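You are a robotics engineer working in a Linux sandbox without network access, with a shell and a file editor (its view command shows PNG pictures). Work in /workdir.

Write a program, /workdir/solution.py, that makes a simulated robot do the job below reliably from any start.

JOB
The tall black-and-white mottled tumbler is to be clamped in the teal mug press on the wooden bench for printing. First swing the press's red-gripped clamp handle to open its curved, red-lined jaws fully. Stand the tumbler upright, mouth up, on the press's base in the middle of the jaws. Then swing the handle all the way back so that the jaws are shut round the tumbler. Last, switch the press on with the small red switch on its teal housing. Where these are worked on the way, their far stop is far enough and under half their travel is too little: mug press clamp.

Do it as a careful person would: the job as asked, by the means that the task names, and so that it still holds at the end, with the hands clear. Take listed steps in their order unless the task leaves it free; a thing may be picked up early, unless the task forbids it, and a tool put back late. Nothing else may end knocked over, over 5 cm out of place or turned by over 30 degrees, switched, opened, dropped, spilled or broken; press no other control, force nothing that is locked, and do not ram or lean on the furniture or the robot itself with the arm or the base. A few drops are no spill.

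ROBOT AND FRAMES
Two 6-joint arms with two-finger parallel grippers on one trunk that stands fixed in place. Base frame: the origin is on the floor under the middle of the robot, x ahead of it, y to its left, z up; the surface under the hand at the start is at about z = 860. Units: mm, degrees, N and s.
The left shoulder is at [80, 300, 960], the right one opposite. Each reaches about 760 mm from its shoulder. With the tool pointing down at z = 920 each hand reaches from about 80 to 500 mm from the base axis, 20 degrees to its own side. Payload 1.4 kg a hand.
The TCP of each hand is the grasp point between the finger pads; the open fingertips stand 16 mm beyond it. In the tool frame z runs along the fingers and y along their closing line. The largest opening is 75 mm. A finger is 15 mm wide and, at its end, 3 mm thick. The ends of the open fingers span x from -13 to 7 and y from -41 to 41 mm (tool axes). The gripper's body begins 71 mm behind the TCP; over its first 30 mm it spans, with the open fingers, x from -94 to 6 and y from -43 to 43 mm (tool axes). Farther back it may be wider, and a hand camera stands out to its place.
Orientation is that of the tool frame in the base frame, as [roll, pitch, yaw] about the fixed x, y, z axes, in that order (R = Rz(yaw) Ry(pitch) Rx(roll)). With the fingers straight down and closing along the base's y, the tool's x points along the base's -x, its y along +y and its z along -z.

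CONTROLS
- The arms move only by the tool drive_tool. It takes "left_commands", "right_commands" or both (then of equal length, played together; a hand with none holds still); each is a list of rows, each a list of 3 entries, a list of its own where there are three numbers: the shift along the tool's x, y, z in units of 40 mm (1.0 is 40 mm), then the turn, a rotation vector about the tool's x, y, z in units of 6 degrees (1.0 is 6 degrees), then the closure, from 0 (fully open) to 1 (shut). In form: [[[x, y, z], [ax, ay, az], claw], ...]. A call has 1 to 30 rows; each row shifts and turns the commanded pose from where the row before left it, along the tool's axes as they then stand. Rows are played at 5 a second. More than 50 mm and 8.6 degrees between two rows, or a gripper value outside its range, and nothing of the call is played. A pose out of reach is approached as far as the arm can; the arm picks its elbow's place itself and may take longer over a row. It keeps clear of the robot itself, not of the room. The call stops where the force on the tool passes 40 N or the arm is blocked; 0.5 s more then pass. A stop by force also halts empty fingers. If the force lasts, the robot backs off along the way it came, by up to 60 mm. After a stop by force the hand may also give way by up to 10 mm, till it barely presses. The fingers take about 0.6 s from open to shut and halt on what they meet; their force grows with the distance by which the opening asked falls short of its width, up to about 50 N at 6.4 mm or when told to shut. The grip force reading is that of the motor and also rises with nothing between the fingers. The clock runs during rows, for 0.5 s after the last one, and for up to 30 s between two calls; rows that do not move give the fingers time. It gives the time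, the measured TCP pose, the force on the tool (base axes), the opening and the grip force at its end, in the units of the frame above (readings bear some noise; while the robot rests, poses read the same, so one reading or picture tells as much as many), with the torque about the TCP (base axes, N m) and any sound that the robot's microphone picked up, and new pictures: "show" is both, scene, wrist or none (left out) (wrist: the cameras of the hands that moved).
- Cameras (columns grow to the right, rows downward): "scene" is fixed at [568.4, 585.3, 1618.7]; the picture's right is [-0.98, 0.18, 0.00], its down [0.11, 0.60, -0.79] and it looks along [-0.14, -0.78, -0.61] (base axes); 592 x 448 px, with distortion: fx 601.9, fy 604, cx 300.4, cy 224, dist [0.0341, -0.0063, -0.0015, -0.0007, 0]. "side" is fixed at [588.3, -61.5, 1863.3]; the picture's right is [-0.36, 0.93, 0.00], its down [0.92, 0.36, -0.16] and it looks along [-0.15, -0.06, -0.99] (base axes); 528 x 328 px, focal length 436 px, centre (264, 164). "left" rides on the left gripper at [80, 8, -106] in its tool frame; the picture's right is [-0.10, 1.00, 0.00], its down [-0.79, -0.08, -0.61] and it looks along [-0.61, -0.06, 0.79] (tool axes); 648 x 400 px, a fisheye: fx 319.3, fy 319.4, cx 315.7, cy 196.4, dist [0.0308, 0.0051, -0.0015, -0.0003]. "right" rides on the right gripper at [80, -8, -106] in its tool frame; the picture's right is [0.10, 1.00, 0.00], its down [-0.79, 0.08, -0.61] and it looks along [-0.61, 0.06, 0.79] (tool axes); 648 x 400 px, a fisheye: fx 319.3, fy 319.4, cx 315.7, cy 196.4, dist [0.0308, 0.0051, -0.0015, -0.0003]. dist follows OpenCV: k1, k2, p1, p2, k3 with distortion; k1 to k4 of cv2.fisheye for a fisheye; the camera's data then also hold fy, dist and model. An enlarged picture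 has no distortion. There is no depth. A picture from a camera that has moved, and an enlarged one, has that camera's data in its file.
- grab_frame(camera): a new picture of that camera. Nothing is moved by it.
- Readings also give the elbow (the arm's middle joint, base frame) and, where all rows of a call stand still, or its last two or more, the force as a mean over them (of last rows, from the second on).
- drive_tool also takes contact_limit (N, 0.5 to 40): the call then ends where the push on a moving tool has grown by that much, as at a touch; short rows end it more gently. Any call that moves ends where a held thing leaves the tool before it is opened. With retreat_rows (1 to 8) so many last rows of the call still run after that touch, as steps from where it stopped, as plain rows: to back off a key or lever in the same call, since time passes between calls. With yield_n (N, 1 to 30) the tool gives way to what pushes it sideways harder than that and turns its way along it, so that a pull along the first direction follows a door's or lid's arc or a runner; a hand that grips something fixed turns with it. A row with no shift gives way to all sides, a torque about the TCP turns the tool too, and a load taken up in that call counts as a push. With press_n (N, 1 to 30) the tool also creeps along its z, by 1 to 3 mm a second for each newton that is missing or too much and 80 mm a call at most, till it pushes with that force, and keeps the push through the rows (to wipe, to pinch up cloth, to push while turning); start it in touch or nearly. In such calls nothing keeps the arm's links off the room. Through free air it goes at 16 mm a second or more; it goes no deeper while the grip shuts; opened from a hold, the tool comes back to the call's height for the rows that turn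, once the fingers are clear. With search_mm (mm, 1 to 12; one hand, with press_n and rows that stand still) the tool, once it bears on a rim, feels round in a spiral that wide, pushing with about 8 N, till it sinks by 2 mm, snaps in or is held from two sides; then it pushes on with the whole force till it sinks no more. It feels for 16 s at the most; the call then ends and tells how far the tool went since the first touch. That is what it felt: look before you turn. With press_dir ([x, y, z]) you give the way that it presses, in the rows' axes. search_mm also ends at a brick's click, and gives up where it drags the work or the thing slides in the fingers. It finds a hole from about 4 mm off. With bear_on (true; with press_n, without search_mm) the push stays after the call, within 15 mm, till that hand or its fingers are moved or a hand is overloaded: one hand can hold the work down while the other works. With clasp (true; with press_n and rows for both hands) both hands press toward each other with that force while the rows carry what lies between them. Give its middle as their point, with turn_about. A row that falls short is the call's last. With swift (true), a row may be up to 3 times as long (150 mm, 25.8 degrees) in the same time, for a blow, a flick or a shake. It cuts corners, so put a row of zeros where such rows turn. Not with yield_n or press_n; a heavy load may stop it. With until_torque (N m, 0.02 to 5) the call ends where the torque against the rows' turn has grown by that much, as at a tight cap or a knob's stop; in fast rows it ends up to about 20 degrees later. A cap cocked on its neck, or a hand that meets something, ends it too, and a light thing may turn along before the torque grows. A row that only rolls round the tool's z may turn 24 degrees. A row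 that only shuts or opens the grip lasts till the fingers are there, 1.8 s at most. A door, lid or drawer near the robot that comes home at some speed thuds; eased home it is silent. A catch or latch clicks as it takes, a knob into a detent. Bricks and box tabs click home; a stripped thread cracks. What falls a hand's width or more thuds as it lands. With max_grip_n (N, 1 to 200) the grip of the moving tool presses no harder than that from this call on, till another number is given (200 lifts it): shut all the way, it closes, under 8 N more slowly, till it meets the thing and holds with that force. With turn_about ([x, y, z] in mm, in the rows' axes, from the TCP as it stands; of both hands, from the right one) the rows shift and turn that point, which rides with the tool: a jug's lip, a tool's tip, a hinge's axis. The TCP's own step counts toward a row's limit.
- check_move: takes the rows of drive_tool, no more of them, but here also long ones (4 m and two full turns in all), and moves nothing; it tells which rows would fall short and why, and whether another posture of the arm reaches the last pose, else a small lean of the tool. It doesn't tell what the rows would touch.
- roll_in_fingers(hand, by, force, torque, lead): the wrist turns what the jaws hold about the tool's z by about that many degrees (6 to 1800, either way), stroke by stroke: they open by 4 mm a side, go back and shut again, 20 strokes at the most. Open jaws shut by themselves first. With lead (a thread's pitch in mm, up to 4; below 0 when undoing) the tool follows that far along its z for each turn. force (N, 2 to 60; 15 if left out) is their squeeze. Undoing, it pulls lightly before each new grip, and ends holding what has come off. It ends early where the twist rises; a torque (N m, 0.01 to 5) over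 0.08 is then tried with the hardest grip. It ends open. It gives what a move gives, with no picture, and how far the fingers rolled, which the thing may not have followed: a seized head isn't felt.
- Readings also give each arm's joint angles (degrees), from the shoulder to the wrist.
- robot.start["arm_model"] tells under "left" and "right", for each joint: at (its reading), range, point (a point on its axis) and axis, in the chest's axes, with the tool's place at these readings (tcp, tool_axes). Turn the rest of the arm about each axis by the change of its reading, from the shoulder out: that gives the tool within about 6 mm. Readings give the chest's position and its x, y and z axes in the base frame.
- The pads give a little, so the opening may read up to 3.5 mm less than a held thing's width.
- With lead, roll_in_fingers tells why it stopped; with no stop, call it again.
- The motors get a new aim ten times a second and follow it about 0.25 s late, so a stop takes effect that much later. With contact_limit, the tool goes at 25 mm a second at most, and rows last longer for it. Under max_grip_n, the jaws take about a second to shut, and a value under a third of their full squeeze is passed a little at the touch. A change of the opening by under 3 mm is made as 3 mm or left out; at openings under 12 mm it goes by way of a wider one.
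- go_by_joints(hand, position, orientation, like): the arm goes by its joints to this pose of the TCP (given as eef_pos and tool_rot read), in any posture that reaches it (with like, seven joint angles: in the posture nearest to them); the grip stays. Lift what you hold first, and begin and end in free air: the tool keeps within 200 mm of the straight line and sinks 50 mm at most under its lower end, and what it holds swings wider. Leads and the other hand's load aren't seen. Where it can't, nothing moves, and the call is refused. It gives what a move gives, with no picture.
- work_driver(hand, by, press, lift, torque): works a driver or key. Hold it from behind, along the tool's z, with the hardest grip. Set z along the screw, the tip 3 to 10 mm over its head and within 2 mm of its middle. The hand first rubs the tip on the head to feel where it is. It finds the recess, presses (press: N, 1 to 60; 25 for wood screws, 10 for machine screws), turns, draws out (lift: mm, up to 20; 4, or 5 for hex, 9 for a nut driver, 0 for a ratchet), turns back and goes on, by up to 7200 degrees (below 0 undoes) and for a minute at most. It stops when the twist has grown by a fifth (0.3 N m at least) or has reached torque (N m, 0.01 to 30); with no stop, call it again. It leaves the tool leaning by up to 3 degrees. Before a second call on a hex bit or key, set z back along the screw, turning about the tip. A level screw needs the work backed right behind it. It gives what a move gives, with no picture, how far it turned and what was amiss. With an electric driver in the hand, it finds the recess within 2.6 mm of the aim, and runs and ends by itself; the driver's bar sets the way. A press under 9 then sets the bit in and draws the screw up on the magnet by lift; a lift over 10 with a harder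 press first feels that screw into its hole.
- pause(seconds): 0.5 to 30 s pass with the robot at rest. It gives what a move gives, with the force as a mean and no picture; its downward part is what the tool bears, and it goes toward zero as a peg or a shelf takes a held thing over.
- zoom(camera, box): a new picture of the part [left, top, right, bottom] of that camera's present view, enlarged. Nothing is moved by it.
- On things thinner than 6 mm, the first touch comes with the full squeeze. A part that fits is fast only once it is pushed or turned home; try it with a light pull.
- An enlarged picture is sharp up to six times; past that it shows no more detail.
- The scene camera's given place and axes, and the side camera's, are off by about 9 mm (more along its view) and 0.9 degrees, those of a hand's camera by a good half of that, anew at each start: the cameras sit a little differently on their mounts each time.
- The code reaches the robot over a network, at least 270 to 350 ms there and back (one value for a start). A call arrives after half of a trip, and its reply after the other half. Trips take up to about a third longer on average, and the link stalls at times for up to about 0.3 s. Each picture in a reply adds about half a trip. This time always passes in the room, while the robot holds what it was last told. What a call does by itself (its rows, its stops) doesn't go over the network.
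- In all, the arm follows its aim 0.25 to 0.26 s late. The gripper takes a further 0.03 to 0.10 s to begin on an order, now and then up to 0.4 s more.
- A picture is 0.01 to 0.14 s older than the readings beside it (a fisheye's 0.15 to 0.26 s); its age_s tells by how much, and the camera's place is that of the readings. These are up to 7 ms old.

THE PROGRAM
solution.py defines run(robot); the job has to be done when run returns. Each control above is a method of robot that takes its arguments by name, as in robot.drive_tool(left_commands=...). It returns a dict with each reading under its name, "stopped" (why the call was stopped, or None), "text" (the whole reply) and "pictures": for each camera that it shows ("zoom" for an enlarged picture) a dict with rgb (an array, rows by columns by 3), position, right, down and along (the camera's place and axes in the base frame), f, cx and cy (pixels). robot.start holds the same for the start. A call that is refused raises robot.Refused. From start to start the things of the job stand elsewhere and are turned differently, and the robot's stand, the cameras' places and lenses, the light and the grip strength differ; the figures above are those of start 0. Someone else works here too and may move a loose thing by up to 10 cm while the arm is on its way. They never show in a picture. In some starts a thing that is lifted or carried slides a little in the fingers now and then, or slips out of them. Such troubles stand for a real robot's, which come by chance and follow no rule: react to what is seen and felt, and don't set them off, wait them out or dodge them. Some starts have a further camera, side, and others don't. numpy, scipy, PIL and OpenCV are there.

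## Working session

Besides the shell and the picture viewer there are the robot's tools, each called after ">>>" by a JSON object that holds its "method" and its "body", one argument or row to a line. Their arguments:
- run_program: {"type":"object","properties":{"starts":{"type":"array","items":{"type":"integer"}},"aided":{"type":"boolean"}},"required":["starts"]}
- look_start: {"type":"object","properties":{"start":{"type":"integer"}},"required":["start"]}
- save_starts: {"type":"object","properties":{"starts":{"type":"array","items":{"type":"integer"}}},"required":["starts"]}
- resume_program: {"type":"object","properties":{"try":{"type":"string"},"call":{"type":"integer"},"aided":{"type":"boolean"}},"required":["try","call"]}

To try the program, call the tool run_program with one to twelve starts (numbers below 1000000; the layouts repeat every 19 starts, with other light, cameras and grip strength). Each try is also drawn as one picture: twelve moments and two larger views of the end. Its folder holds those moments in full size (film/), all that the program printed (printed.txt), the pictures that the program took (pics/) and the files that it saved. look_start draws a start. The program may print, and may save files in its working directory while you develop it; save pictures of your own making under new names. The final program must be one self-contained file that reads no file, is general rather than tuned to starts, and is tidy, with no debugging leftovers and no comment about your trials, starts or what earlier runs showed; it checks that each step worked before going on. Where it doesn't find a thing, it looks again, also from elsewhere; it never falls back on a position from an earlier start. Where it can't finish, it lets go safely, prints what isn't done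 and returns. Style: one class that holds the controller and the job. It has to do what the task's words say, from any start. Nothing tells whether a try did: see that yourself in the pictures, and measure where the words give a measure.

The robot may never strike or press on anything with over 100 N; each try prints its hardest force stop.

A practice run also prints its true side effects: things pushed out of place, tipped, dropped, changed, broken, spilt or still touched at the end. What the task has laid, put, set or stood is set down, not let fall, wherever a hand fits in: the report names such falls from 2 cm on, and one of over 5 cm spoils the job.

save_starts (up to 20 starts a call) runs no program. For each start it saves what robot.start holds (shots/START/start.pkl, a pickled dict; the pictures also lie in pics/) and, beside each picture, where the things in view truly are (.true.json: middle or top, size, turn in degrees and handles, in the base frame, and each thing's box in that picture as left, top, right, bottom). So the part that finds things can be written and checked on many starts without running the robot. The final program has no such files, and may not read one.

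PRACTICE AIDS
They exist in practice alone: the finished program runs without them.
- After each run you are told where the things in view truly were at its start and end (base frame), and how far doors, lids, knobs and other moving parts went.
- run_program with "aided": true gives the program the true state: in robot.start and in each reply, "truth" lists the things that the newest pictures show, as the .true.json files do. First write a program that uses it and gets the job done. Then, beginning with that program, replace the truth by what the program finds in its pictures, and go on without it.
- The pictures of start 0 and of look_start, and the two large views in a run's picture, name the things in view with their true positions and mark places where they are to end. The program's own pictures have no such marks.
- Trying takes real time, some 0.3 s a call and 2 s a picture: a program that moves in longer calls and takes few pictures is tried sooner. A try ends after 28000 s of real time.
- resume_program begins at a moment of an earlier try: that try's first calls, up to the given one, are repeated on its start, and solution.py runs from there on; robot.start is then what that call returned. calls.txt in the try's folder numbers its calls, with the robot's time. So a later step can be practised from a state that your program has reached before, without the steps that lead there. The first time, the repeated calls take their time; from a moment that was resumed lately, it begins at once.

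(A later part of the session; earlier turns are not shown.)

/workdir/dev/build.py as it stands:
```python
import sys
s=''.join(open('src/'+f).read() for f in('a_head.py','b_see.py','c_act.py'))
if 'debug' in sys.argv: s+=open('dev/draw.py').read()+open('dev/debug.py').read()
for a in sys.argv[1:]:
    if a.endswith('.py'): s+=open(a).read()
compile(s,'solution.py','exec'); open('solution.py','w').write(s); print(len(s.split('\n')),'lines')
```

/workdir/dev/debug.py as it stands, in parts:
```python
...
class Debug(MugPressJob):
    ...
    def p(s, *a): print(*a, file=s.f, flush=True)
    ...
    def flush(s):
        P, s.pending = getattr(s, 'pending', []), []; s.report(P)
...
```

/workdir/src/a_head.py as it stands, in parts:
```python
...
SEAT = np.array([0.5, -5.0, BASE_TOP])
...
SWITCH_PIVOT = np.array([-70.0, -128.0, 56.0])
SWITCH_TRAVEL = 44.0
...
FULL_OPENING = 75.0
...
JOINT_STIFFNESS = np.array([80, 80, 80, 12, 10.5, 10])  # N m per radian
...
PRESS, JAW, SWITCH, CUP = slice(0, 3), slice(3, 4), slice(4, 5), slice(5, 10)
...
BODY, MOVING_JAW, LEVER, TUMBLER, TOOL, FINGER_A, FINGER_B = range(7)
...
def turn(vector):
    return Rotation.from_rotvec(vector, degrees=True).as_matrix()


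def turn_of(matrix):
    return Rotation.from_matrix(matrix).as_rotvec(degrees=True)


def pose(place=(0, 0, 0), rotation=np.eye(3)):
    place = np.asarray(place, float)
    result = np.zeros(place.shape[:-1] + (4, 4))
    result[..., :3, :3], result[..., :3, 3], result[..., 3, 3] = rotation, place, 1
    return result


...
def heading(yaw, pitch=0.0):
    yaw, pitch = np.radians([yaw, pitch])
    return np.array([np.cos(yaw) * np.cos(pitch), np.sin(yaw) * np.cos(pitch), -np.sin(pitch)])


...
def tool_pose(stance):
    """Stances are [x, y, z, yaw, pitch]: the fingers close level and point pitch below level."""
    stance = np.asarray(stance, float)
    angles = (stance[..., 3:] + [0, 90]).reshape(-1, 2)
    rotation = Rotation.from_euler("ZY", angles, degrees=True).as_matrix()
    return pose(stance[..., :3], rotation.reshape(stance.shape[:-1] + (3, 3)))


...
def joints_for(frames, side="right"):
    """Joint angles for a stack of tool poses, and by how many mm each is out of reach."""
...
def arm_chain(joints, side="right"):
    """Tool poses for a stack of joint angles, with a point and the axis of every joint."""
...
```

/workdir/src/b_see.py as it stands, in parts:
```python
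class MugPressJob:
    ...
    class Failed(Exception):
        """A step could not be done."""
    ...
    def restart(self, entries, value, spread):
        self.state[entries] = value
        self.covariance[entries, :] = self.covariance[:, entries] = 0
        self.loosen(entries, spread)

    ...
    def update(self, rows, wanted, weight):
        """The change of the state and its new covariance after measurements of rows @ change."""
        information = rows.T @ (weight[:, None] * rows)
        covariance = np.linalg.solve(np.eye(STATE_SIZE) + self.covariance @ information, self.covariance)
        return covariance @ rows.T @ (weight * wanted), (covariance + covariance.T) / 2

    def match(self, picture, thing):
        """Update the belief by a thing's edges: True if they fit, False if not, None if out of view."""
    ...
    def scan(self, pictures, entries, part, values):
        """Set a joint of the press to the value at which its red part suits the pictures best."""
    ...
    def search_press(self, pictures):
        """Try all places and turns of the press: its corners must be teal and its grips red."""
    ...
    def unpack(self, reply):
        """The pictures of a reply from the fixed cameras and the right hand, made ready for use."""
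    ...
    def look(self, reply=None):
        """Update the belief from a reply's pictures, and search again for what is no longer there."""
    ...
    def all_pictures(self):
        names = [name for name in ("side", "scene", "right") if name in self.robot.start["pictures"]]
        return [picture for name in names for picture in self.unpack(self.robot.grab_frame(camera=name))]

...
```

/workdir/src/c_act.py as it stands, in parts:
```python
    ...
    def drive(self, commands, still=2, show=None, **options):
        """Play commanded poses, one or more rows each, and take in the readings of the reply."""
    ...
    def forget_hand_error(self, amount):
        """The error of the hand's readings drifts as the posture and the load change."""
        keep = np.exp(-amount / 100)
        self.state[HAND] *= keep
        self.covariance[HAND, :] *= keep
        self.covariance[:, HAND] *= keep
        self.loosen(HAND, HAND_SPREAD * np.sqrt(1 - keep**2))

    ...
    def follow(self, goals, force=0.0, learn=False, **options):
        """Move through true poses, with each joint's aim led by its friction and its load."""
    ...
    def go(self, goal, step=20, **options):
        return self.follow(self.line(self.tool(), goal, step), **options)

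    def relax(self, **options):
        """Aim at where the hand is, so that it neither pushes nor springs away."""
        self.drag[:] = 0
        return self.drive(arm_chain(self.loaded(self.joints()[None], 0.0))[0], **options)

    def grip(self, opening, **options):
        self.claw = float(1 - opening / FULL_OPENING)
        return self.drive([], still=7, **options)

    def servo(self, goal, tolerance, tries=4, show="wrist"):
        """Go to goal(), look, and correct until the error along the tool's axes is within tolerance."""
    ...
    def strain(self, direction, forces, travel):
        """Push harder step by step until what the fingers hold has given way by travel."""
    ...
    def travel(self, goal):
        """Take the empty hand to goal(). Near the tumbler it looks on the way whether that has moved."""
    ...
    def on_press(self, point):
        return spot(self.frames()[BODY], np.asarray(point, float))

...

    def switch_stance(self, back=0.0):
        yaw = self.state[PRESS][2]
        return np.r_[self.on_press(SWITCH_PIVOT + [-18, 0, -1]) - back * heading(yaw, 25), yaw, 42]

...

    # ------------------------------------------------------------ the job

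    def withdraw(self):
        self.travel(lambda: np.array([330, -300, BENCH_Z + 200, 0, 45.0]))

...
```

View /tmp/m.png

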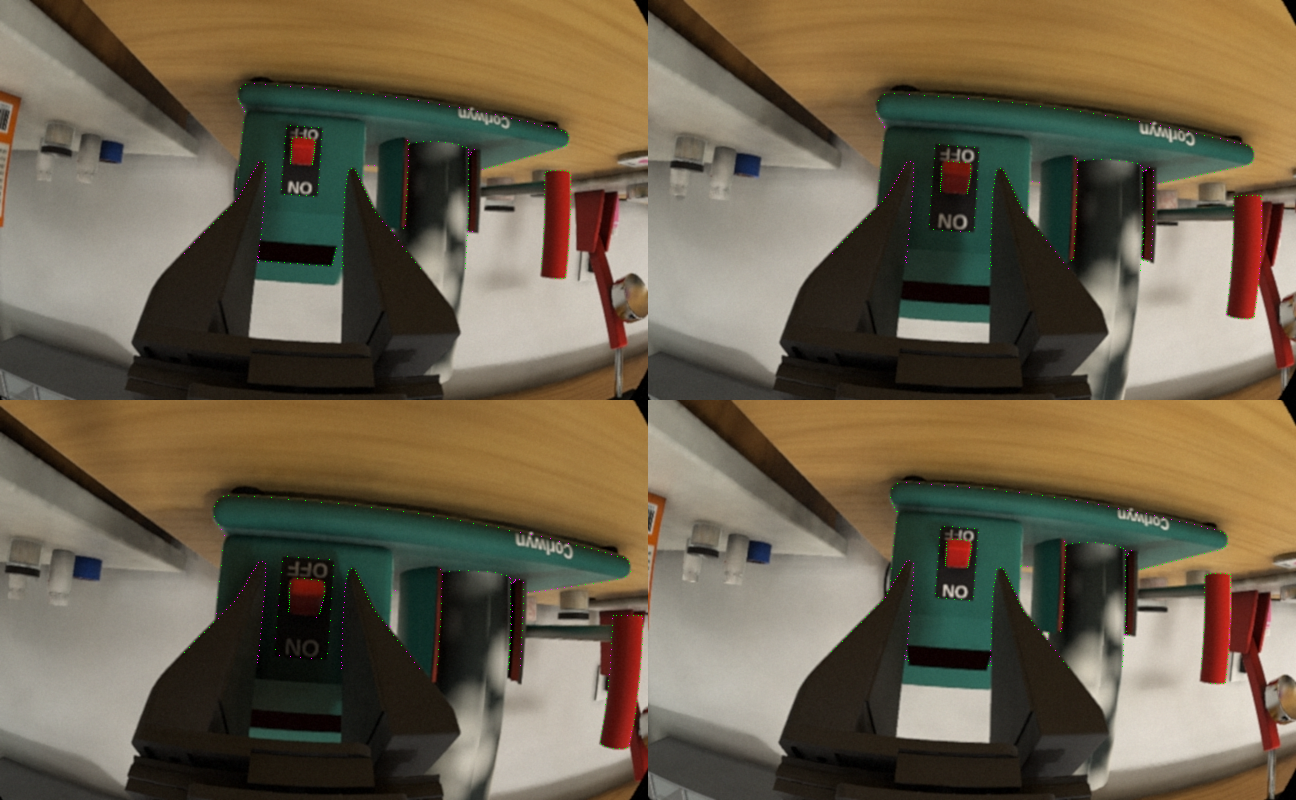

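```bash
cd /workdir && python - <<'E'
s=open('src/c_act.py').read()
a=s.index("    def switch_stance(self"); b=s.index("    # ------------------------------------------------------------ the job")
new='''    def switch_pose(self, back, rise=0.0):
        """The hand on its side, with the tip of its lower finger under the switch's lever."""
        rotation = tool_pose([0, 0, 0, self.state[PRESS][2], 12])[:3, :3] @ turn([0, 0, -90])
        tip = self.on_press(SWITCH_PIVOT + [-8 - back, 0, rise - 19])
        return pose(tip - rotation @ [1, FULL_OPENING / 2, 16], rotation)

    def switch_is_on(self, reply):
        pictures = self.unpack(reply)
        self.forget_hand_error(3)
        self.match(pictures[-1], "press")
        self.scan(pictures[-1:], SWITCH, LEVER, np.arange(0, SWITCH_TRAVEL + 1, 4))
        return self.state[SWITCH][0] > SWITCH_TRAVEL - 10

    def switch_on(self):
        def standoff():
            return np.r_[self.on_press([-165, -128, 125]), self.state[PRESS][2], 25]
        self.grip(FULL_OPENING)
        self.travel(standoff)
        for _ in range(3):
            self.look(self.go(self.switch_pose(60), 30, show="both"))
            for back in (22, 0):
                self.servo(lambda: self.switch_pose(back), (3, 3, 2.5))
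            self.go(self.switch_pose(0, 9), 3)
            for force in (2, 4, 6, 8, 10, 13, 16):
                self.strain(np.array([0, 0, 1.0]), [force], 9)
                if self.switch_is_on(self.drive([], still=1, show="wrist")):
                    break
            self.relax()
            self.go(self.switch_pose(5, 5), 5, still=0)
            if self.switch_is_on(self.go(self.switch_pose(40, 5), 10, show="wrist")):
                self.go(tool_pose(standoff()), 30)
                return
        raise self.Failed("the switch did not go on")

'''
open('src/c_act.py','w').write(s[:a]+new+s[b:])
E
cat > dev/x_switch.py <<'E'

def run(robot):
    robot.start.setdefault('pictures',{}).update({k:None for k in ('side','scene','right')})
    j = Debug(robot)
    try:
        j.claw=1-j.readings['right_opening']/75
        P=j.all_pictures(); j.match(P[-1],'fingers'); j.search_press(P[:2]); j.restart(CUP,[*j.on_press(SEAT),0,0],[4,4,.3,.3,.3]); j.known.add('cup'); j.look()
        j.switch_on(); j.withdraw()
    except Exception: j.p(traceback.format_exc()); print(traceback.format_exc()[-600:])
    j.flush(); print('t', j.readings['clock'], 'pics', j.n)
E
python dev/build.py debug dev/x_switch.py; sed -n 100,114p runs/008_start12/calls.txt
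```

```text
1199 lines
100 220.3 s drive_tool
101 222.1 s drive_tool
102 223.8 s drive_tool
103 225.2 s drive_tool
104 227.6 s drive_tool
105 232.8 s drive_tool
106 234.5 s drive_tool
107 236.9 s drive_tool
108 239.1 s drive_tool
109 239.4 s grab_frame
110 239.9 s grab_frame
111 240.3 s grab_frame
112 244.3 s drive_tool
113 248.7 s drive_tool
114 251.9 s drive_tool
```

>>> {"method": "resume_program", "body": {
  "try": "008_start12",
  "call": 108,
  "aided": true
}}

```text
start 12: the program ran to its end; ended at 307 s after 31 calls; force stops 0; side effects: none; picture: runs/009_start12/film.png
truly, at the start (base frame, mm): mug press clamp middle [613.0, -125.0, 928.0], turned to 0.0 degrees (shut 0.0, open 40.0); tall tumbler middle [393.0, -64.0, 965.0], turned 149.0 degrees; mug press cuff top [640.0, -160.0, 882.0], turned -90.0 degrees; mug press power switch middle [560.0, -288.0, 912.0], turned to -0.0 degrees (shut 0.0, open 44.0); jar candle middle [497.0, 412.0, 900.0], turned -12.0 degrees; craft paint bottle middle [585.0, 370.0, 907.0], turned -160.0 degrees; badge blank middle [440.0, 100.0, 864.0], turned 90.0 degrees; craft bench column 3 top drawer middle [542.0, 275.0, 706.0], slid to 0.0 (shut 0.0, open 410.0); badge blank middle [515.0, 100.0, 864.0], turned 90.0 degrees; craft bench column 4 top drawer middle [547.0, -171.0, 727.0], slid to 0.0 (shut 0.0, open 410.0); badge press middle [635.0, 230.0, 922.0], turned -90.0 degrees; mug press middle [660.0, -200.0, 935.0], turned -90.0 degrees; badge blank middle [590.0, 100.0, 864.0], turned 90.0 degrees; twine spool middle [667.0, 389.0, 890.0], turned -154.0 degrees; tag engraver start button middle [564.0, 550.0, 913.0], slid to -0.0 (shut 0.0, open 3.0); pet tag middle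 [430.0, 660.0, 861.0], turned -90.0 degrees
truly, at the end (base frame, mm): mug press clamp middle [613.0, -126.0, 928.0], turned to 0.0 degrees (shut 0.0, open 40.0); tall tumbler middle [641.0, -165.0, 987.0], turned 127.0 degrees; mug press cuff top [640.0, -160.0, 882.0], turned -90.0 degrees; mug press power switch middle [560.0, -288.0, 920.0], turned to 44.0 degrees (shut 0.0, open 44.0); jar candle middle [497.0, 412.0, 900.0], turned -12.0 degrees; craft paint bottle middle [585.0, 370.0, 907.0], turned -160.0 degrees; badge blank middle [440.0, 100.0, 864.0], turned 90.0 degrees; craft bench column 3 top drawer middle [542.0, 275.0, 706.0], slid to 0.0 (shut 0.0, open 410.0); badge blank middle [515.0, 100.0, 864.0], turned 90.0 degrees; badge press middle [635.0, 230.0, 922.0], turned -90.0 degrees; badge blank middle [590.0, 100.0, 864.0], turned 90.0 degrees; twine spool middle [667.0, 389.0, 890.0], turned -154.0 degrees; tag engraver start button middle [564.0, 550.0, 913.0], slid to -0.0 (shut 0.0, open 3.0); pet tag middle [430.0, 660.0, 861.0], turned -90.0 degrees; badge press lever middle [691.0, 230.0, 1084.0], turned to -0.0 degrees (shut 0.0, open 65.0); mug press middle [660.0, -200.0, 935.0], turned -90.0 degrees
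truly, parts that move: mug press clamp turns from 0 (shut) to 40 (open) degrees: 0 at the start, 0 to 40 on the way, 0 at the end; mug press power switch turns from 0 (shut) to 44 (open) degrees: -0 at the start, -0 to 44 on the way, 44 at the end; craft bench column 3 top drawer slides from 0 (shut) to 410 (open) mm: 0 at the start, 0 to 0 on the way, 0 at the end; craft bench column 4 top drawer slides from 0 (shut) to 410 (open) mm: 0 at the start, 0 to 0 on the way, 0 at the end; tag engraver start button slides from 0 (shut) to 3 (open) mm: -0 at the start, -0 to -0 on the way, -0 at the end; badge press lever turns from 0 (shut) to 65 (open) degrees: -0 at the start, -0 to -0 on the way, -0 at the end
t 306.8 pics 22
```

```bash
cd /workdir && cat > dev/tr.sh <<'E'
#!/bin/bash
# compact trace: tr.sh RUN [from] [to]
sed -E 's/ +TRUE cup/ TRUE/; s/ H \[[^]]*\]//; s/ +/ /g; s/\/_d//' runs/$1*/trace.txt | sed -n "${2:-1},${3:-9999}p" | cut -c1-260
E
chmod +x dev/tr.sh; dev/tr.sh 009; ls runs/009_start12
```

```text
 1si[p:+0.59/362] 2sc[p:+0.67/243] 3ri[f:+1.00/89] 4si[p:+0.70/301 c:+0.91/97] 5sc[p:+0.83/190 c:+0.72/89] 6ri[f:+1.00/89 p:+0.73/152 c:+0.68/60] P [ 638.1 -153. 0.6 -0. 0. ] cup [ 639. -158. 882.] [ 0. -0.1] inhand [-58.4 -98.9 104.6] TRUE [641.0, -165.0] til
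246.2 switch_on/grip 0 [ 484.4 -133.4 993.5 30.5 29.2] lead [-0. -0. -0.3 -0.2 0. 0.5] F [ 2.4 1. -0.3] o 74.5 
 route 9 gap 51 51 77 top 993 [ 474.4 -282.6 985. 0.6 25. ]
250.3 switch_on/travel 9 [ 472.8 -285.9 984.4 0.9 25.1] lead [ 0.2 -0.2 0.3 -1. 0.7 1. ] F [4.4 0.6 1. ] o 74.5 
 7sc[p:+0.82/193 c:+0.81/89] 8ri[f:+0.97/90 p:+0.84/267 c:+0.79/61] P [ 637.5 -153.4 0.5 -0. 0. ] cup [ 638.7 -159.2 882. ] [-0. -0.] inhand [-79.2 122.4 146.2] TRUE [641.0, -165.0] tilt 0 foot 882.0 press [640.0, -160.0] 0.0 jaw 0.0 sw -0.0
255.6 switch_on 16 [ 490.4 -287.1 933.6 96.5 112.7] lead [ 0.6 0.7 -0.2 -0.4 0.8 0.4] F [-0.3 0.6 2.8] o 74.5 
 9sc[p:+0.85/189 c:+0.81/89] 10ri[f:+0.84/90 p:+0.57/195 c:+0.94/65] P [ 637.7 -153.3 0.5 -0. 0. ] cup [ 638.9 -158.9 882. ] [-0. -0.] inhand [-124.4 -98.5 134.3] TRUE [641.0, -165.0] tilt 0 foot 882.0 press [640.0, -160.0] 0.0 jaw 0.0 sw -0.0
258.8 switch_on/servo 5 [ 531.4 -282.6 936.3 91.9 94.6] lead [ 0.6 0.8 -0.8 0.5 1.2 0.6] F [-3.7 -1.6 2.2] o 74.5 
 11ri[p:+0.62/146 c:+0.94/34] P [ 637.6 -153.2 0.5 -0. 0. ] cup [ 638.6 -158.5 882. ] [-0. -0.] inhand [-122.8 -83.1 93.7] TRUE [641.0, -165.0] tilt 0 foot 882.0 press [640.0, -160.0] 0.0 jaw 0.0 sw -0.0
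261.1 switch_on/servo 3 [ 551.8 -283.4 936.9 90.7 91.6] lead [ 0.3 1. -1.1 0.6 1. 0.5] F [-3.5 -0.1 1.6] o 74.5 
 12ri[p:+0.55/137 c:?0.00/0] P [ 637.8 -153.6 0.4 -0. 0. ] cup [ 638.8 -158.9 882. ] [-0.1 0. ] inhand [-122.2 -77.3 73.5] TRUE [641.0, -165.0] tilt 0 foot 882.0 press [640.0, -160.0] 0.0 jaw 0.0 sw -0.0
263.6 switch_on 4 [ 553. -282.6 944.2 91.9 95.1] lead [ 0.2 -0.7 -1.1 0.4 0.4 0. ] F [ 0.1 0.5 -4.1] o 74.6 
265.4 switch_on/strain 2 [ 553.1 -283.2 944.6 92.9 97.4] lead [ 0.3 -0.5 -0.7 -2.2 0.9 -0.2] F [ 2.1 1.5 -2.3] o 74.6 
266.4 switch_on 0 [ 553. -283.2 944.6 93. 97.6] lead [ 0.4 -0.5 -0.7 -2.1 1.1 -0.2] F [ 2.1 0.8 -2.6] o 74.6 
 13ri[p:+0.66/131] P [ 637.9 -153.7 0.4 -0. 0. ] cup [ 638.9 -159. 882. ] [-0.1 0. ] inhand [-120.6 -72.7 75.7] TRUE [641.0, -165.0] tilt 0 foot 882.0 press [640.0, -160.0] 0.0 jaw 0.0 sw 0.4
268.8 switch_on/strain 3 [ 553.3 -282.9 943.9 94.6 101.8] lead [ 0.2 -1.3 -1.1 -4.3 0.7 -0.7] F [ 0.6 1.8 -5.3] o 74.8 
269.8 switch_on 0 [ 553.3 -282.9 943.9 94.2 99.9] lead [ 0.2 -1.3 -1.1 -4.3 0.7 -0.8] F [ 0.5 1.6 -4.9] o 74.8 
 14ri[p:+0.64/129] P [ 637.9 -153.8 0.4 -0. 0. ] cup [ 638.9 -159. 882. ] [-0.1 0. ] inhand [-120. -73.4 76.3] TRUE [641.0, -165.0] tilt 0 foot 882.0 press [640.0, -160.0] 0.0 jaw 0.0 sw 0.6
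272.3 switch_on/strain 3 [ 553.6 -282.9 943.8 95.3 102.2] lead [ 0.3 -2. -1.7 -6.3 1.1 -1.2] F [ 0.3 1.4 -6.6] o 75.0 
273.3 switch_on 0 [ 553.6 -283. 943.9 95.3 102.4] lead [ 0.3 -2. -1.7 -6.3 1.1 -1.2] F [ 0.4 2. -6.6] o 75.0 
 15ri[p:+0.62/129] P [ 637.9 -153.8 0.4 -0. 0. ] cup [ 638.9 -159.1 882. ] [-0.1 0. ] inhand [-119. -73.3 77.2] TRUE [641.0, -165.0] tilt 0 foot 882.0 press [640.0, -160.0] 0.0 jaw 0.0 sw 0.6
275.8 switch_on/strain 3 [ 553.7 -282.8 944.6 95.7 102. ] lead [ 0.2 -2.4 -2.2 -8.9 1.1 -1.9] F [ 0.4 0.9 -7.8] o 75.0 
276.8 switch_on 0 [ 553.7 -282.8 944.6 95.8 102.1] lead [ 0.2 -2.4 -2.2 -8.9 1.1 -1.9] F [ 0.8 1. -8. ] o 75.0 
 16ri[p:+0.61/128] P [ 638. -153.8 0.4 -0. 4. ] cup [ 638.9 -159.1 882. ] [-0.1 0. ] inhand [-118. -73.1 78.6] TRUE [641.0, -165.0] tilt 0 foot 882.0 press [640.0, -160.0] 0.0 jaw 0.0 sw 2.3
279.2 switch_on/strain 3 [ 553.9 -283.1 944.5 96.2 101.9] lead [ 0.3 -3.3 -2.7 -11. 1.3 -2.3] F [ -0.2 2. -12. ] o 75.0 
280.2 switch_on 0 [ 554. -283.1 944.5 96.3 102.1] lead [ 0.3 -3.3 -2.7 -11. 1.3 -2.3] F [ -0.5 1.4 -11.4] o 75.0 
 17ri[p:+0.62/129] P [ 638. -153.9 0.4 -0. 4. ] cup [ 639. -159.1 882. ] [-0.1 0. ] inhand [-117.9 -73.1 78.9] TRUE [641.0, -165.0] tilt 0 foot 882.0 press [640.0, -160.0] 0.0 jaw 0.0 sw 2.6
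283.4 switch_on/strain 4 [ 550.3 -283. 929.6 93. 86.2] lead [0. 0. 0. 0. 0. 0.] F [ -2.5 2.8 -11.9] o 74.5 stopped in row 7 (right hand): the arm was blocked (hand on something outside); the commanded pose is now the measured one
284.4 switch_on 0 [ 552.2 -282.8 938.3 94.1 90.4] lead [-0. -0. -0. 2.2 -0. 0.4] F [ 0.1 0.3 -0.3] o 74.5 
 18ri[p:+0.59/131] P [ 638. -153.9 0.4 -0. 0. ] cup [ 638.9 -159.1 882. ] [-0.1 0. ] inhand [-117.6 -76. 79.3] TRUE [641.0, -165.0] tilt 0 foot 882.0 press [640.0, -160.0] 0.0 jaw 0.0 sw 0.1
290.8 switch_on/strain 20 [ 546.4 -287.4 946.1 95.2 101.4] lead [0. 0. 0. 0. 0. 0.] F [ -8.7 -0.5 -13.2] o 74.5 stopped in row 23 (right hand): the arm was blocked (hand on something outside); the commanded pose is now the measured one heard: click
291.8 switch_on 0 [ 547.9 -286.8 953.7 96.7 110.5] lead [-0.1 -0.1 0. 2. -0.2 0.3] F [ 0.2 -0.1 -0.2] o 74.5 
 19ri[p:-0.41/132] P [ 638. -153.9 0.4 -0. 44. ] cup [ 638.9 -159.1 882. ] [-0.1 0. ] inhand [-123. -63. 86.] TRUE [641.0, -165.0] tilt 0 foot 882.0 press [640.0, -160.0] 0.0 jaw 0.0 sw 44.0
293.7 switch_on/relax 1 [ 547.9 -286.6 956.5 96.8 112.2] lead [-0.1 0.1 -0.1 0.6 -0. -0. ] F [ 0.4 0.2 -0.1] o 74.6 
295.3 switch_on 4 [ 551.9 -280.9 954. 94.2 115.3] lead [ 0.1 0.4 -0.4 1.8 0. 1.4] F [-3.8 -1. 1.7] o 74.6 
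297.5 switch_on 5 [ 515. -280.9 955.7 92. 102.7] lead [ 0.2 -1. 0.6 3.4 0.4 1.3] F [ 3.9 -0.2 -2. ] o 74.5 
 20ri[p:+0.57/191] P [ 638. -153.6 0.4 -0. 44. ] cup [ 639. -158.8 882. ] [-0.1 0. ] inhand [-124.1 -58.7 116.8] TRUE [641.0, -165.0] tilt 0 foot 882.0 press [640.0, -160.0] 0.0 jaw 0.0 sw 44.0
302.5 switch_on 16 [ 477.2 -282.5 1001.1 0.4 20.9] lead [-0.5 1. -2.1 4. -0.6 0.7] F [ 0.4 0. -3.3] o 74.5 
 route 9 gap 98 98 109 top 1060 [ 330. -300. 1060. 0. 45.]
306.8 withdraw/travel 9 [ 325.9 -300.1 1067.9 0.1 40.6] lead [-0.4 3.7 -3.8 3.4 -0.5 -0.1] F [ 0.8 1.3 -1.8] o 74.5 
 21sc[p:+0.72/198 c:+0.82/89] 22ri[p:+0.66/333 c:+0.73/67] P [ 638.2 -153.6 0.4 -0. 43.4] cup [ 639.3 -158.7 882. ] [-0.1 0. ] inhand [-147.2 148.1 284.2] TRUE [641.0, -165.0] tilt 0 foot 882.0 press [640.0, -160.0] 0.0 jaw 0.0 sw 44.0
calls.txt
film
film.png
pics
printed.txt
solution.py
trace.txt
v001_side.png
v002_scene.png
v003_right.png
v004_side.png
v005_scene.png
v006_right.png
v007_scene.png
v008_right.png
v009_scene.png
v010_right.png
v011_right.png
v012_right.png
v013_right.png
v014_right.png
v015_right.png
v016_right.png
v017_right.png
v018_right.png
v019_right.png
v020_right.png
v021_scene.png
v022_right.png
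```

```bash
cd /workdir && python - <<'E'
s=open('src/c_act.py').read()
s=s.replace("self.state[PRESS][2], 12])[:3, :3] @ turn([0, 0, -90])","self.state[PRESS][2], 6])[:3, :3] @ turn([0, 0, -90])")
s=s.replace("""            self.go(self.switch_pose(0, 9), 3)
            for force in (2, 4, 6, 8, 10, 13, 16):
                self.strain(np.array([0, 0, 1.0]), [force], 9)
                if self.switch_is_on(self.drive([], still=1, show="wrist")):
                    break
""","""            self.go(self.switch_pose(0, 7), 3)
            for force in (2, 3.5, 5, 6.5, 8, 9.5, 11, 12.5):
                self.drag[:] = 0
                if self.switch_is_on(self.follow(self.switch_pose(2, 10)[None], force * heading(180 + self.state[PRESS][2], -62), still=3, show="wrist")):
                    break
""")
open('src/c_act.py','w').write(s)
E
python dev/build.py debug dev/x_switch.py
```

```text
1199 lines
```

>>> {"method": "resume_program", "body": {
  "try": "008_start12",
  "call": 108,
  "aided": true
}}

```text
start 12: the program ran to its end; ended at 335 s after 46 calls; force stops 0; side effects: none; picture: runs/010_start12/film.png
truly, at the start (base frame, mm): mug press clamp middle [613.0, -125.0, 928.0], turned to 0.0 degrees (shut 0.0, open 40.0); tall tumbler middle [393.0, -64.0, 965.0], turned 149.0 degrees; mug press cuff top [640.0, -160.0, 882.0], turned -90.0 degrees; mug press power switch middle [560.0, -288.0, 912.0], turned to -0.0 degrees (shut 0.0, open 44.0); jar candle middle [497.0, 412.0, 900.0], turned -12.0 degrees; craft paint bottle middle [585.0, 370.0, 907.0], turned -160.0 degrees; badge blank middle [440.0, 100.0, 864.0], turned 90.0 degrees; craft bench column 3 top drawer middle [542.0, 275.0, 706.0], slid to 0.0 (shut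 0.0, open 410.0); badge blank middle [515.0, 100.0, 864.0], turned 90.0 degrees; craft bench column 4 top drawer middle [547.0, -171.0, 727.0], slid to 0.0 (shut 0.0, open 410.0); badge press middle [635.0, 230.0, 922.0], turned -90.0 degrees; mug press middle [660.0, -200.0, 935.0], turned -90.0 degrees; badge blank middle [590.0, 100.0, 864.0], turned 90.0 degrees; twine spool middle [667.0, 389.0, 890.0], turned -154.0 degrees; tag engraver start button middle [564.0, 550.0, 913.0], slid to -0.0 (shut 0.0, open 3.0); pet tag middle [430.0, 660.0, 861.0], turned -90.0 degrees
truly, at the end (base frame, mm): mug press clamp middle [613.0, -126.0, 928.0], turned to 0.0 degrees (shut 0.0, open 40.0); tall tumbler middle [641.0, -165.0, 987.0], turned 127.0 degrees; mug press cuff top [640.0, -160.0, 882.0], turned -90.0 degrees; mug press power switch middle [560.0, -288.0, 920.0], turned to 44.0 degrees (shut 0.0, open 44.0); jar candle middle [497.0, 412.0, 900.0], turned -12.0 degrees; craft paint bottle middle [585.0, 370.0, 907.0], turned -160.0 degrees; badge blank middle [440.0, 100.0, 864.0], turned 90.0 degrees; craft bench column 3 top drawer middle [542.0, 275.0, 706.0], slid to 0.0 (shut 0.0, open 410.0); badge blank middle [515.0, 100.0, 864.0], turned 90.0 degrees; badge press middle [635.0, 230.0, 922.0], turned -90.0 degrees; badge blank middle [590.0, 100.0, 864.0], turned 90.0 degrees; twine spool middle [667.0, 389.0, 890.0], turned -154.0 degrees; tag engraver start button middle [564.0, 550.0, 913.0], slid to -0.0 (shut 0.0, open 3.0); pet tag middle [430.0, 660.0, 861.0], turned -90.0 degrees; badge press lever middle [691.0, 230.0, 1084.0], turned to -0.0 degrees (shut 0.0, open 65.0); mug press middle [660.0, -200.0, 935.0], turned -90.0 degrees
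truly, parts that move: mug press clamp turns from 0 (shut) to 40 (open) degrees: 0 at the start, 0 to 0 on the way, 0 at the end; mug press power switch turns from 0 (shut) to 44 (open) degrees: -0 at the start, -0 to 44 on the way, 44 at the end; craft bench column 3 top drawer slides from 0 (shut) to 410 (open) mm: 0 at the start, 0 to 0 on the way, 0 at the end; craft bench column 4 top drawer slides from 0 (shut) to 410 (open) mm: 0 at the start, 0 to 0 on the way, 0 at the end; tag engraver start button slides from 0 (shut) to 3 (open) mm: -0 at the start, -0 to -0 on the way, -0 at the end; badge press lever turns from 0 (shut) to 65 (open) degrees: -0 at the start, -0 to -0 on the way, -0 at the end
t 334.3 pics 42
```

```bash
cd /workdir && dev/tr.sh 010 6 | sed -E 's/cup \[.*TRUE.*jaw/jaw/'
```

```text
256.1 switch_on 16 [ 486.1 -288.2 932.8 101.6 147.9] lead [ 0.7 0.6 -0.3 -0.3 0.8 0.3] F [0.2 1.2 3.4] o 74.5 
 9sc[p:+0.84/189 c:+0.84/89] 10ri[f:+0.87/90 p:+0.55/196 c:+0.96/71] P [ 637.7 -153.3 0.5 -0. 0. ] jaw 0.0 sw -0.0
259.3 switch_on/servo 5 [ 527.7 -282.8 935.5 93.1 109.2] lead [ 0.7 0.8 -0.7 0.3 1.3 0.5] F [-2. -1.7 1.9] o 74.5 
 11ri[p:+0.57/146 c:+0.92/37] P [ 637.6 -153.1 0.5 -0. 0. ] jaw 0.0 sw -0.0
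261.6 switch_on/servo 3 [ 547.8 -281.3 936.2 92.6 108.1] lead [ 0.6 0.9 -1. 0.7 1.1 0.6] F [-2.8 -0.9 2.2] o 74.5 
 12ri[p:+0.53/137 c:+0.96/26] P [ 637.6 -153.3 0.5 -0. 0. ] jaw 0.0 sw -0.0
263.9 switch_on 3 [ 548.5 -281.5 943.8 89.8 84.7] lead [ 0.5 -0.3 -0.9 0.2 0.9 0.4] F [ 0.6 -0.4 -4.2] o 74.6 
265.6 switch_on 1 [ 542. -281.1 945. 97. 133. ] lead [ 0.7 -0.6 -0.8 -0.9 0.6 -0.1] F [ 4.2 0.5 -5.2] o 74.6 
 13ri[p:+0.60/136] P [ 637.7 -153.3 0.5 -0. 0. ] jaw 0.0 sw 0.5
267.6 switch_on 1 [ 544.3 -283.3 944. 93.1 112.1] lead [ 0.8 0. -2. -2.6 1.7 0. ] F [-4.7 -1.1 -1.4] o 74.6 
 14ri[p:+0.59/135] P [ 637.8 -153.5 0.5 -0. 0. ] jaw 0.0 sw 0.5
269.7 switch_on 1 [ 543.8 -282.6 944.6 92.5 107.4] lead [ 0.7 -0.3 -2.4 -4.4 1.8 -0.4] F [-4.5 -0.6 -3.8] o 75.0 
 15ri[p:+0.57/134] P [ 637.8 -153.5 0.5 -0. 0. ] jaw 0.0 sw 0.9
271.8 switch_on 1 [ 544. -283.1 944.5 92.3 107.5] lead [ 0.7 -0.7 -2.5 -6.9 1.9 -0.7] F [-4.8 -0.5 -3.9] o 75.0 
 16ri[p:+0.60/134] P [ 637.9 -153.6 0.5 -0. 0. ] jaw 0.0 sw 1.2
273.9 switch_on 1 [ 543.9 -282.3 944.7 92.2 105.3] lead [ 0.6 -1.2 -2.8 -8.1 1.1 -1. ] F [-3.3 -0.1 -4.5] o 75.0 
 17ri[p:+0.61/134] P [ 637.8 -153.6 0.5 -0. 0. ] jaw 0.0 sw 1.3
276.0 switch_on 1 [ 543.8 -282.9 944.7 93.2 114.7] lead [ 0.6 -1.6 -2.9 -8.3 1.5 -1.3] F [-4.1 0. -5. ] o 75.0 
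 18ri[p:+0.59/135] P [ 637.9 -153.6 0.5 -0. 0. ] jaw 0.0 sw 1.5
278.6 switch_on 1 [ 542.7 -282.7 933.5 91.8 98.9] lead [0. 0. 0. 0. 0. 0.] F [-3.9 0.6 -5.4] o 74.5 stopped in row 4 (right hand): the arm was blocked (hand on something outside); the commanded pose is now the measured one
 19ri[p:+0.57/137] P [ 637.9 -153.6 0.5 -0. 0. ] jaw 0.0 sw -0.0
281.7 switch_on 1 [ 542.6 -282.8 932.6 92.9 106.9] lead [0. 0. 0. 0. 0. 0.] F [-8.9 -0.3 -5.5] o 74.5 stopped in row 6 (right hand): the arm was blocked (hand on something outside); the commanded pose is now the measured one
 20ri[p:-0.50/139] P [ 637.9 -153.6 0.5 -0. 24. ] jaw 0.0 sw -0.0
283.5 switch_on/relax 1 [ 543.2 -282.6 938.5 94. 117.8] lead [-0. -0. -0. 1.5 0. 0.3] F [-0.1 0.4 -0.2] o 74.5 
284.7 switch_on 2 [ 543.8 -281.5 940.8 92.6 112.9] lead [ 0. 0.1 -0.2 0.5 -0.6 0.8] F [ 0.7 -0.8 -1. ] o 74.6 
286.7 switch_on 4 [ 507.9 -282.3 951.3 88.5 64.5] lead [ 0.4 -0.8 0.4 2.5 0.4 0.8] F [ 3.6 -0.2 -3.6] o 74.5 
 21ri[p:-0.46/190] P [ 637.9 -153.6 0.5 -0. 0. ] jaw 0.0 sw 0.1
288.6 switch_on 1 [ 487.7 -282.9 945.1 90.4 96.1] lead [ 0.5 -1.4 0.4 3.2 0.6 1.1] F [ 2. 0.1 -1.3] o 74.5 
 22sc[p:+0.81/199 c:+0.78/88] 23ri[p:+0.58/188 c:+0.94/72] P [ 637.9 -153.5 0.5 -0. -0.3] jaw 0.0 sw 0.1
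291.8 switch_on/servo 5 [ 531. -281.6 945.8 86.8 42.3] lead [-0.1 -0.1 -0.1 3.6 -0.4 0.7] F [-2.6 0.3 1.1] o 74.5 
 24ri[p:+0.62/149 c:+0.97/39] P [ 638.1 -154. 0.4 -0. -0.1] jaw 0.0 sw 0.1
293.9 switch_on/servo 2 [ 526.9 -282.1 940.4 88.9 73.3] lead [-0.1 -1.1 0.7 3.3 -0.4 0.8] F [ 1.4 1.2 -1.5] o 74.5 
 25ri[p:+0.58/153 c:+1.00/40] P [ 638.1 -154. 0.4 -0. -0. ] jaw 0.0 sw 0.1
295.8 switch_on/servo 1 [ 527.1 -282.1 942.5 89.4 80.6] lead [-0.1 -0.8 0.1 3.3 -0.5 0.9] F [ 0.8 1.1 -4. ] o 74.5 
 26ri[p:+0.59/151 c:+0.95/40] P [ 638.1 -154. 0.4 -0. 0. ] jaw 0.0 sw 0.1
297.7 switch_on/servo 1 [ 527.9 -280.7 941.3 87.5 57.5] lead [ 0. -0.1 -0.3 3.1 -0.3 0.8] F [-2. -0.2 -0.2] o 74.5 
 27ri[p:+0.59/151 c:+0.90/40] P [ 638. -153.9 0.4 -0. 0. ] jaw 0.0 sw 0.1
300.0 switch_on/servo 3 [ 549.3 -281.7 942.6 97.5 144.8] lead [ 0. 0.7 -0.4 2.8 -0.1 0.5] F [-4. 0.5 2.3] o 74.6 
 28ri[p:+0.53/134 c:+0.96/28] P [ 638.1 -154.1 0.3 -0. -0.1] jaw 0.0 sw 0.0
301.9 switch_on/servo 1 [ 549.4 -284.8 939.7 89.2 86.4] lead [ 0.2 0.5 -0.2 2.8 0.4 0.8] F [-2.6 0.2 1.6] o 74.5 
 29ri[p:+0.51/131 c:+0.96/24] P [ 638.2 -154.1 0.3 -0. -0.2] jaw 0.0 sw 0.0
303.8 switch_on/servo 1 [ 548. -280.5 937.2 89.9 83.7] lead [ 0.4 0.5 0.4 2.7 -0.1 0.8] F [ 0.8 -0.4 1.6] o 74.5 
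 30ri[p:-0.25/136] 31si[p:+0.70/292 c:+0.93/99] 32sc[p:+0.78/186 c:+0.81/89] 33ri[p:-0.25/136 c:?0.00/0] P [ 638.2 -154.3 0.3 -0. -0. ] cup [ 639.1 -159.5 882. ] [-0.1 0. ] inhand [-120.5 -68.2 85.6] TRUE [641.0, -165.0] tilt 0 foot 882.0 press [640.0, -160.0]
308.0 switch_on 2 [ 548.6 -281.9 943.7 90. 87.5] lead [-0. -0.8 -0.4 2.2 -0.2 0.8] F [ 1.1 0.6 -5. ] o 74.6 
309.6 switch_on 1 [ 545.5 -280.4 944.9 94.8 123.7] lead [ 0.2 -1.1 -0. -0.5 0.4 -0. ] F [ 5. 0.3 -7.1] o 74.6 
 34ri[p:+0.61/133] P [ 638.1 -154. 0.3 -0. 0. ] jaw 0.0 sw 0.9
311.7 switch_on 1 [ 545.8 -282.1 944.2 93.4 118.4] lead [ 0.3 -1.2 -1. -3.8 0. 0.4] F [-1.8 -0.9 -1.5] o 75.0 
 35ri[p:+0.59/133] P [ 638.2 -154. 0.3 -0. 0. ] jaw 0.0 sw 1.5
313.8 switch_on 1 [ 545.4 -283. 944.5 92.3 111.1] lead [ 0.2 -2.3 -1.3 -2.6 0.1 -0.1] F [ 2.6 0.2 -8.9] o 75.0 
 36ri[p:+0.59/133] P [ 638.2 -154. 0.3 -0. 0. ] jaw 0.0 sw 1.9
315.9 switch_on 1 [ 545. -282.8 944.6 92.7 114.5] lead [ 0.3 -1.4 -1.5 -6.2 0.2 -0.3] F [-1. -1.4 -3.4] o 75.0 
 37ri[p:+0.55/133] P [ 638.2 -154. 0.3 -0. 0. ] jaw 0.0 sw 2.5
318.0 switch_on 1 [ 545. -284.1 944.5 93.1 117.8] lead [ 0.1 -1.9 -1.8 -5.4 0.5 -0.6] F [-0.1 0.1 -5.6] o 75.0 
 38ri[p:+0.57/134] P [ 638.3 -154.1 0.3 -0. 0. ] jaw 0.0 sw 2.6
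320.2 switch_on 1 [ 543.5 -283. 955.5 89.4 85.3] lead [ 0. -1.8 -2.5 -6.9 0.6 -0.9] F [-0.3 -0.1 -5.5] o 75.0 heard: click
 39ri[p:-0.45/140] P [ 638.3 -154.1 0.3 -0. 44. ] jaw 0.0 sw 44.0
322.3 switch_on/relax 1 [ 543.3 -284. 953. 90.6 102. ] lead [ 0.1 -0.3 -0.1 0.1 0.1 -0. ] F [0.9 0.5 0.4] o 74.6 
323.7 switch_on 3 [ 543.3 -279. 942.4 90. 85.9] lead [ 0. 0.1 -0.5 3.3 -0.4 0.9] F [-2.2 -0.5 0.8] o 74.5 
325.7 switch_on 4 [ 508.8 -281.1 952.2 81.5 18.8] lead [ 0.2 -1.2 0.4 2.8 0.2 0.9] F [ 3.4 -0.5 -4.2] o 74.5 
 40ri[p:+0.55/191] P [ 638.3 -154. 0.3 -0. 44. ] jaw 0.0 sw 44.0
330.6 switch_on 16 [ 468.1 -283.4 990.8 -0.2 23.2] lead [-0.4 1.5 -2.6 3.6 -0.9 0.5] F [ 0.5 0.9 -2.9] o 74.5 
 route 6 gap 109 109 109 top 1060 [ 330. -300. 1060. 0. 45.]
334.3 withdraw/travel 6 [ 320.5 -298.7 1059.3 0. 43.1] lead [-0.9 3. -3.3 3. -0.9 -0.5] F [-0.4 0.8 -3. ] o 74.5 
 41sc[p:+0.71/197 c:+0.82/89] 42ri[p:+0.70/335 c:+0.79/63] P [ 638.5 -153.9 0.3 -0. 43.1] jaw 0.0 sw 44.0
```

```bash
cd /workdir && cat > /tmp/t.py <<'E'
exec(open('src/a_head.py').read())
np.set_printoptions(precision=1,suppress=True,linewidth=200)
for px in (640,690):
  for yaw,roll,p in ((0,-90,12),(25,90,12),(35,90,8),(35,90,12),(35,90,16),(42,90,10),(-35,-90,12),(50,-90,10)):
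    R=tool_pose([0,0,0,yaw,p])[:3,:3]@turn([0,0,roll]); tl=np.array([1,-37.5*np.sign(roll),16])
    tip=np.array([px-80,-285,897.]); T=pose(tip-R@tl,R); q,_=joints_for(T[None]); F,pts,ax=arm_chain(q)
    f=20*heading(180,-65); tq=np.cross(ax,tip-pts)@f/1000; lead=np.degrees(tq/JOINT_STIFFNESS)
    A=arm_chain(q+lead)[0][0]
    print(px,yaw,roll,p,'q',q[0],'lead',lead[0],'dp',A[:3,3]-T[:3,3],'dr %.1f'%np.linalg.norm(turn_of(A[:3,:3]@R.T)))
E
python /tmp/t.py
```

```text
640 0 -90 12 q [ 10.3  24.2 137.4 -59.4 100.1 -87.8] lead [  0.1  -5.8  -2.9 -16.5   3.5  -4.1] dp [  2.4  -8.2 135.1] dr 24.9
640 25 90 12 q [-15.   29.6 126.  -50.1  51.   80.1] lead [  0.1  -5.6  -2.6 -11.3  -8.6   4.9] dp [-6.3 17.  96.8] dr 18.6
640 35 90 8 q [-17.8  35.6 120.1 -52.6  38.   79.6] lead [ 0.1 -5.5 -2.3 -9.3 -9.7  5.4] dp [-14.7  15.4  80.6] dr 16.1
640 35 90 12 q [-17.2  33.  118.2 -42.   39.4  75. ] lead [  0.1  -5.5  -2.4  -8.2 -10.8   5.2] dp [-13.9  16.8  83.2] dr 16.2
640 35 90 16 q [-16.6  31.  115.7 -32.   41.1  70.8] lead [  0.1  -5.5  -2.5  -7.1 -11.5   5. ] dp [-12.5  18.1  85.7] dr 16.2
640 42 90 10 q [-18.5  36.8 112.8 -39.9  31.   72.9] lead [  0.1  -5.5  -2.2  -6.4 -11.9   5.5] dp [-20.5  15.   75.8] dr 15.2
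640 -35 -90 12 q [ 21.2  34.2 115.1 -38.5 144.4 -72.8] lead [ 0.1 -5.5 -2.3 -7.2 11.2 -5.2] dp [-14.9 -15.3  80.3] dr 15.5
640 50 -90 10 q [ -14.    27.8  128.5  -44.4   27.7 -109.6] lead [  0.1  -5.6  -2.6 -12.2  -9.2  -3. ] dp [ -6.1  19.6 104.3] dr 25.0
690 0 -90 12 q [  9.   31.2 124.6 -53.6  98.8 -88.1] lead [  0.1  -6.4  -3.3 -16.6   3.4  -4.1] dp [  0.4  -8.4 150.9] dr 26.2
690 25 90 12 q [-13.3  36.8 112.6 -44.3  52.7  80.7] lead [  0.1  -6.3  -3.  -11.7  -8.5   4.9] dp [ -7.5  17.4 113.2] dr 19.9
690 35 90 8 q [-15.8  42.7 106.2 -46.3  39.9  80.3] lead [ 0.1 -6.2 -2.7 -9.8 -9.5  5.4] dp [-15.4  15.8  96.8] dr 17.5
690 35 90 12 q [-15.3  40.6 104.2 -36.4  41.1  75.9] lead [  0.1  -6.2  -2.8  -8.7 -10.6   5.2] dp [-14.5  17.3  98.9] dr 17.4
690 35 90 16 q [-14.8  39.1 101.5 -26.7  42.8  71.9] lead [  0.1  -6.2  -2.9  -7.6 -11.4   5. ] dp [-13.1  18.6 100.9] dr 17.3
690 42 90 10 q [-16.6  44.5  98.3 -34.1  32.8  74.1] lead [  0.1  -6.2  -2.7  -7.  -11.6   5.5] dp [-20.7  15.3  90.8] dr 16.2
690 -35 -90 12 q [ 18.9  41.9 101.2 -33.2 142.3 -74.1] lead [ 0.1 -6.2 -2.8 -7.8 11.  -5.2] dp [-15.3 -15.6  95.9] dr 16.6
690 50 -90 10 q [ -12.4   35.2  115.4  -39.8   29.3 -108.3] lead [  0.1  -6.3  -3.  -12.6  -8.9  -3. ] dp [ -7.3  19.8 120.6] dr 26.3
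```

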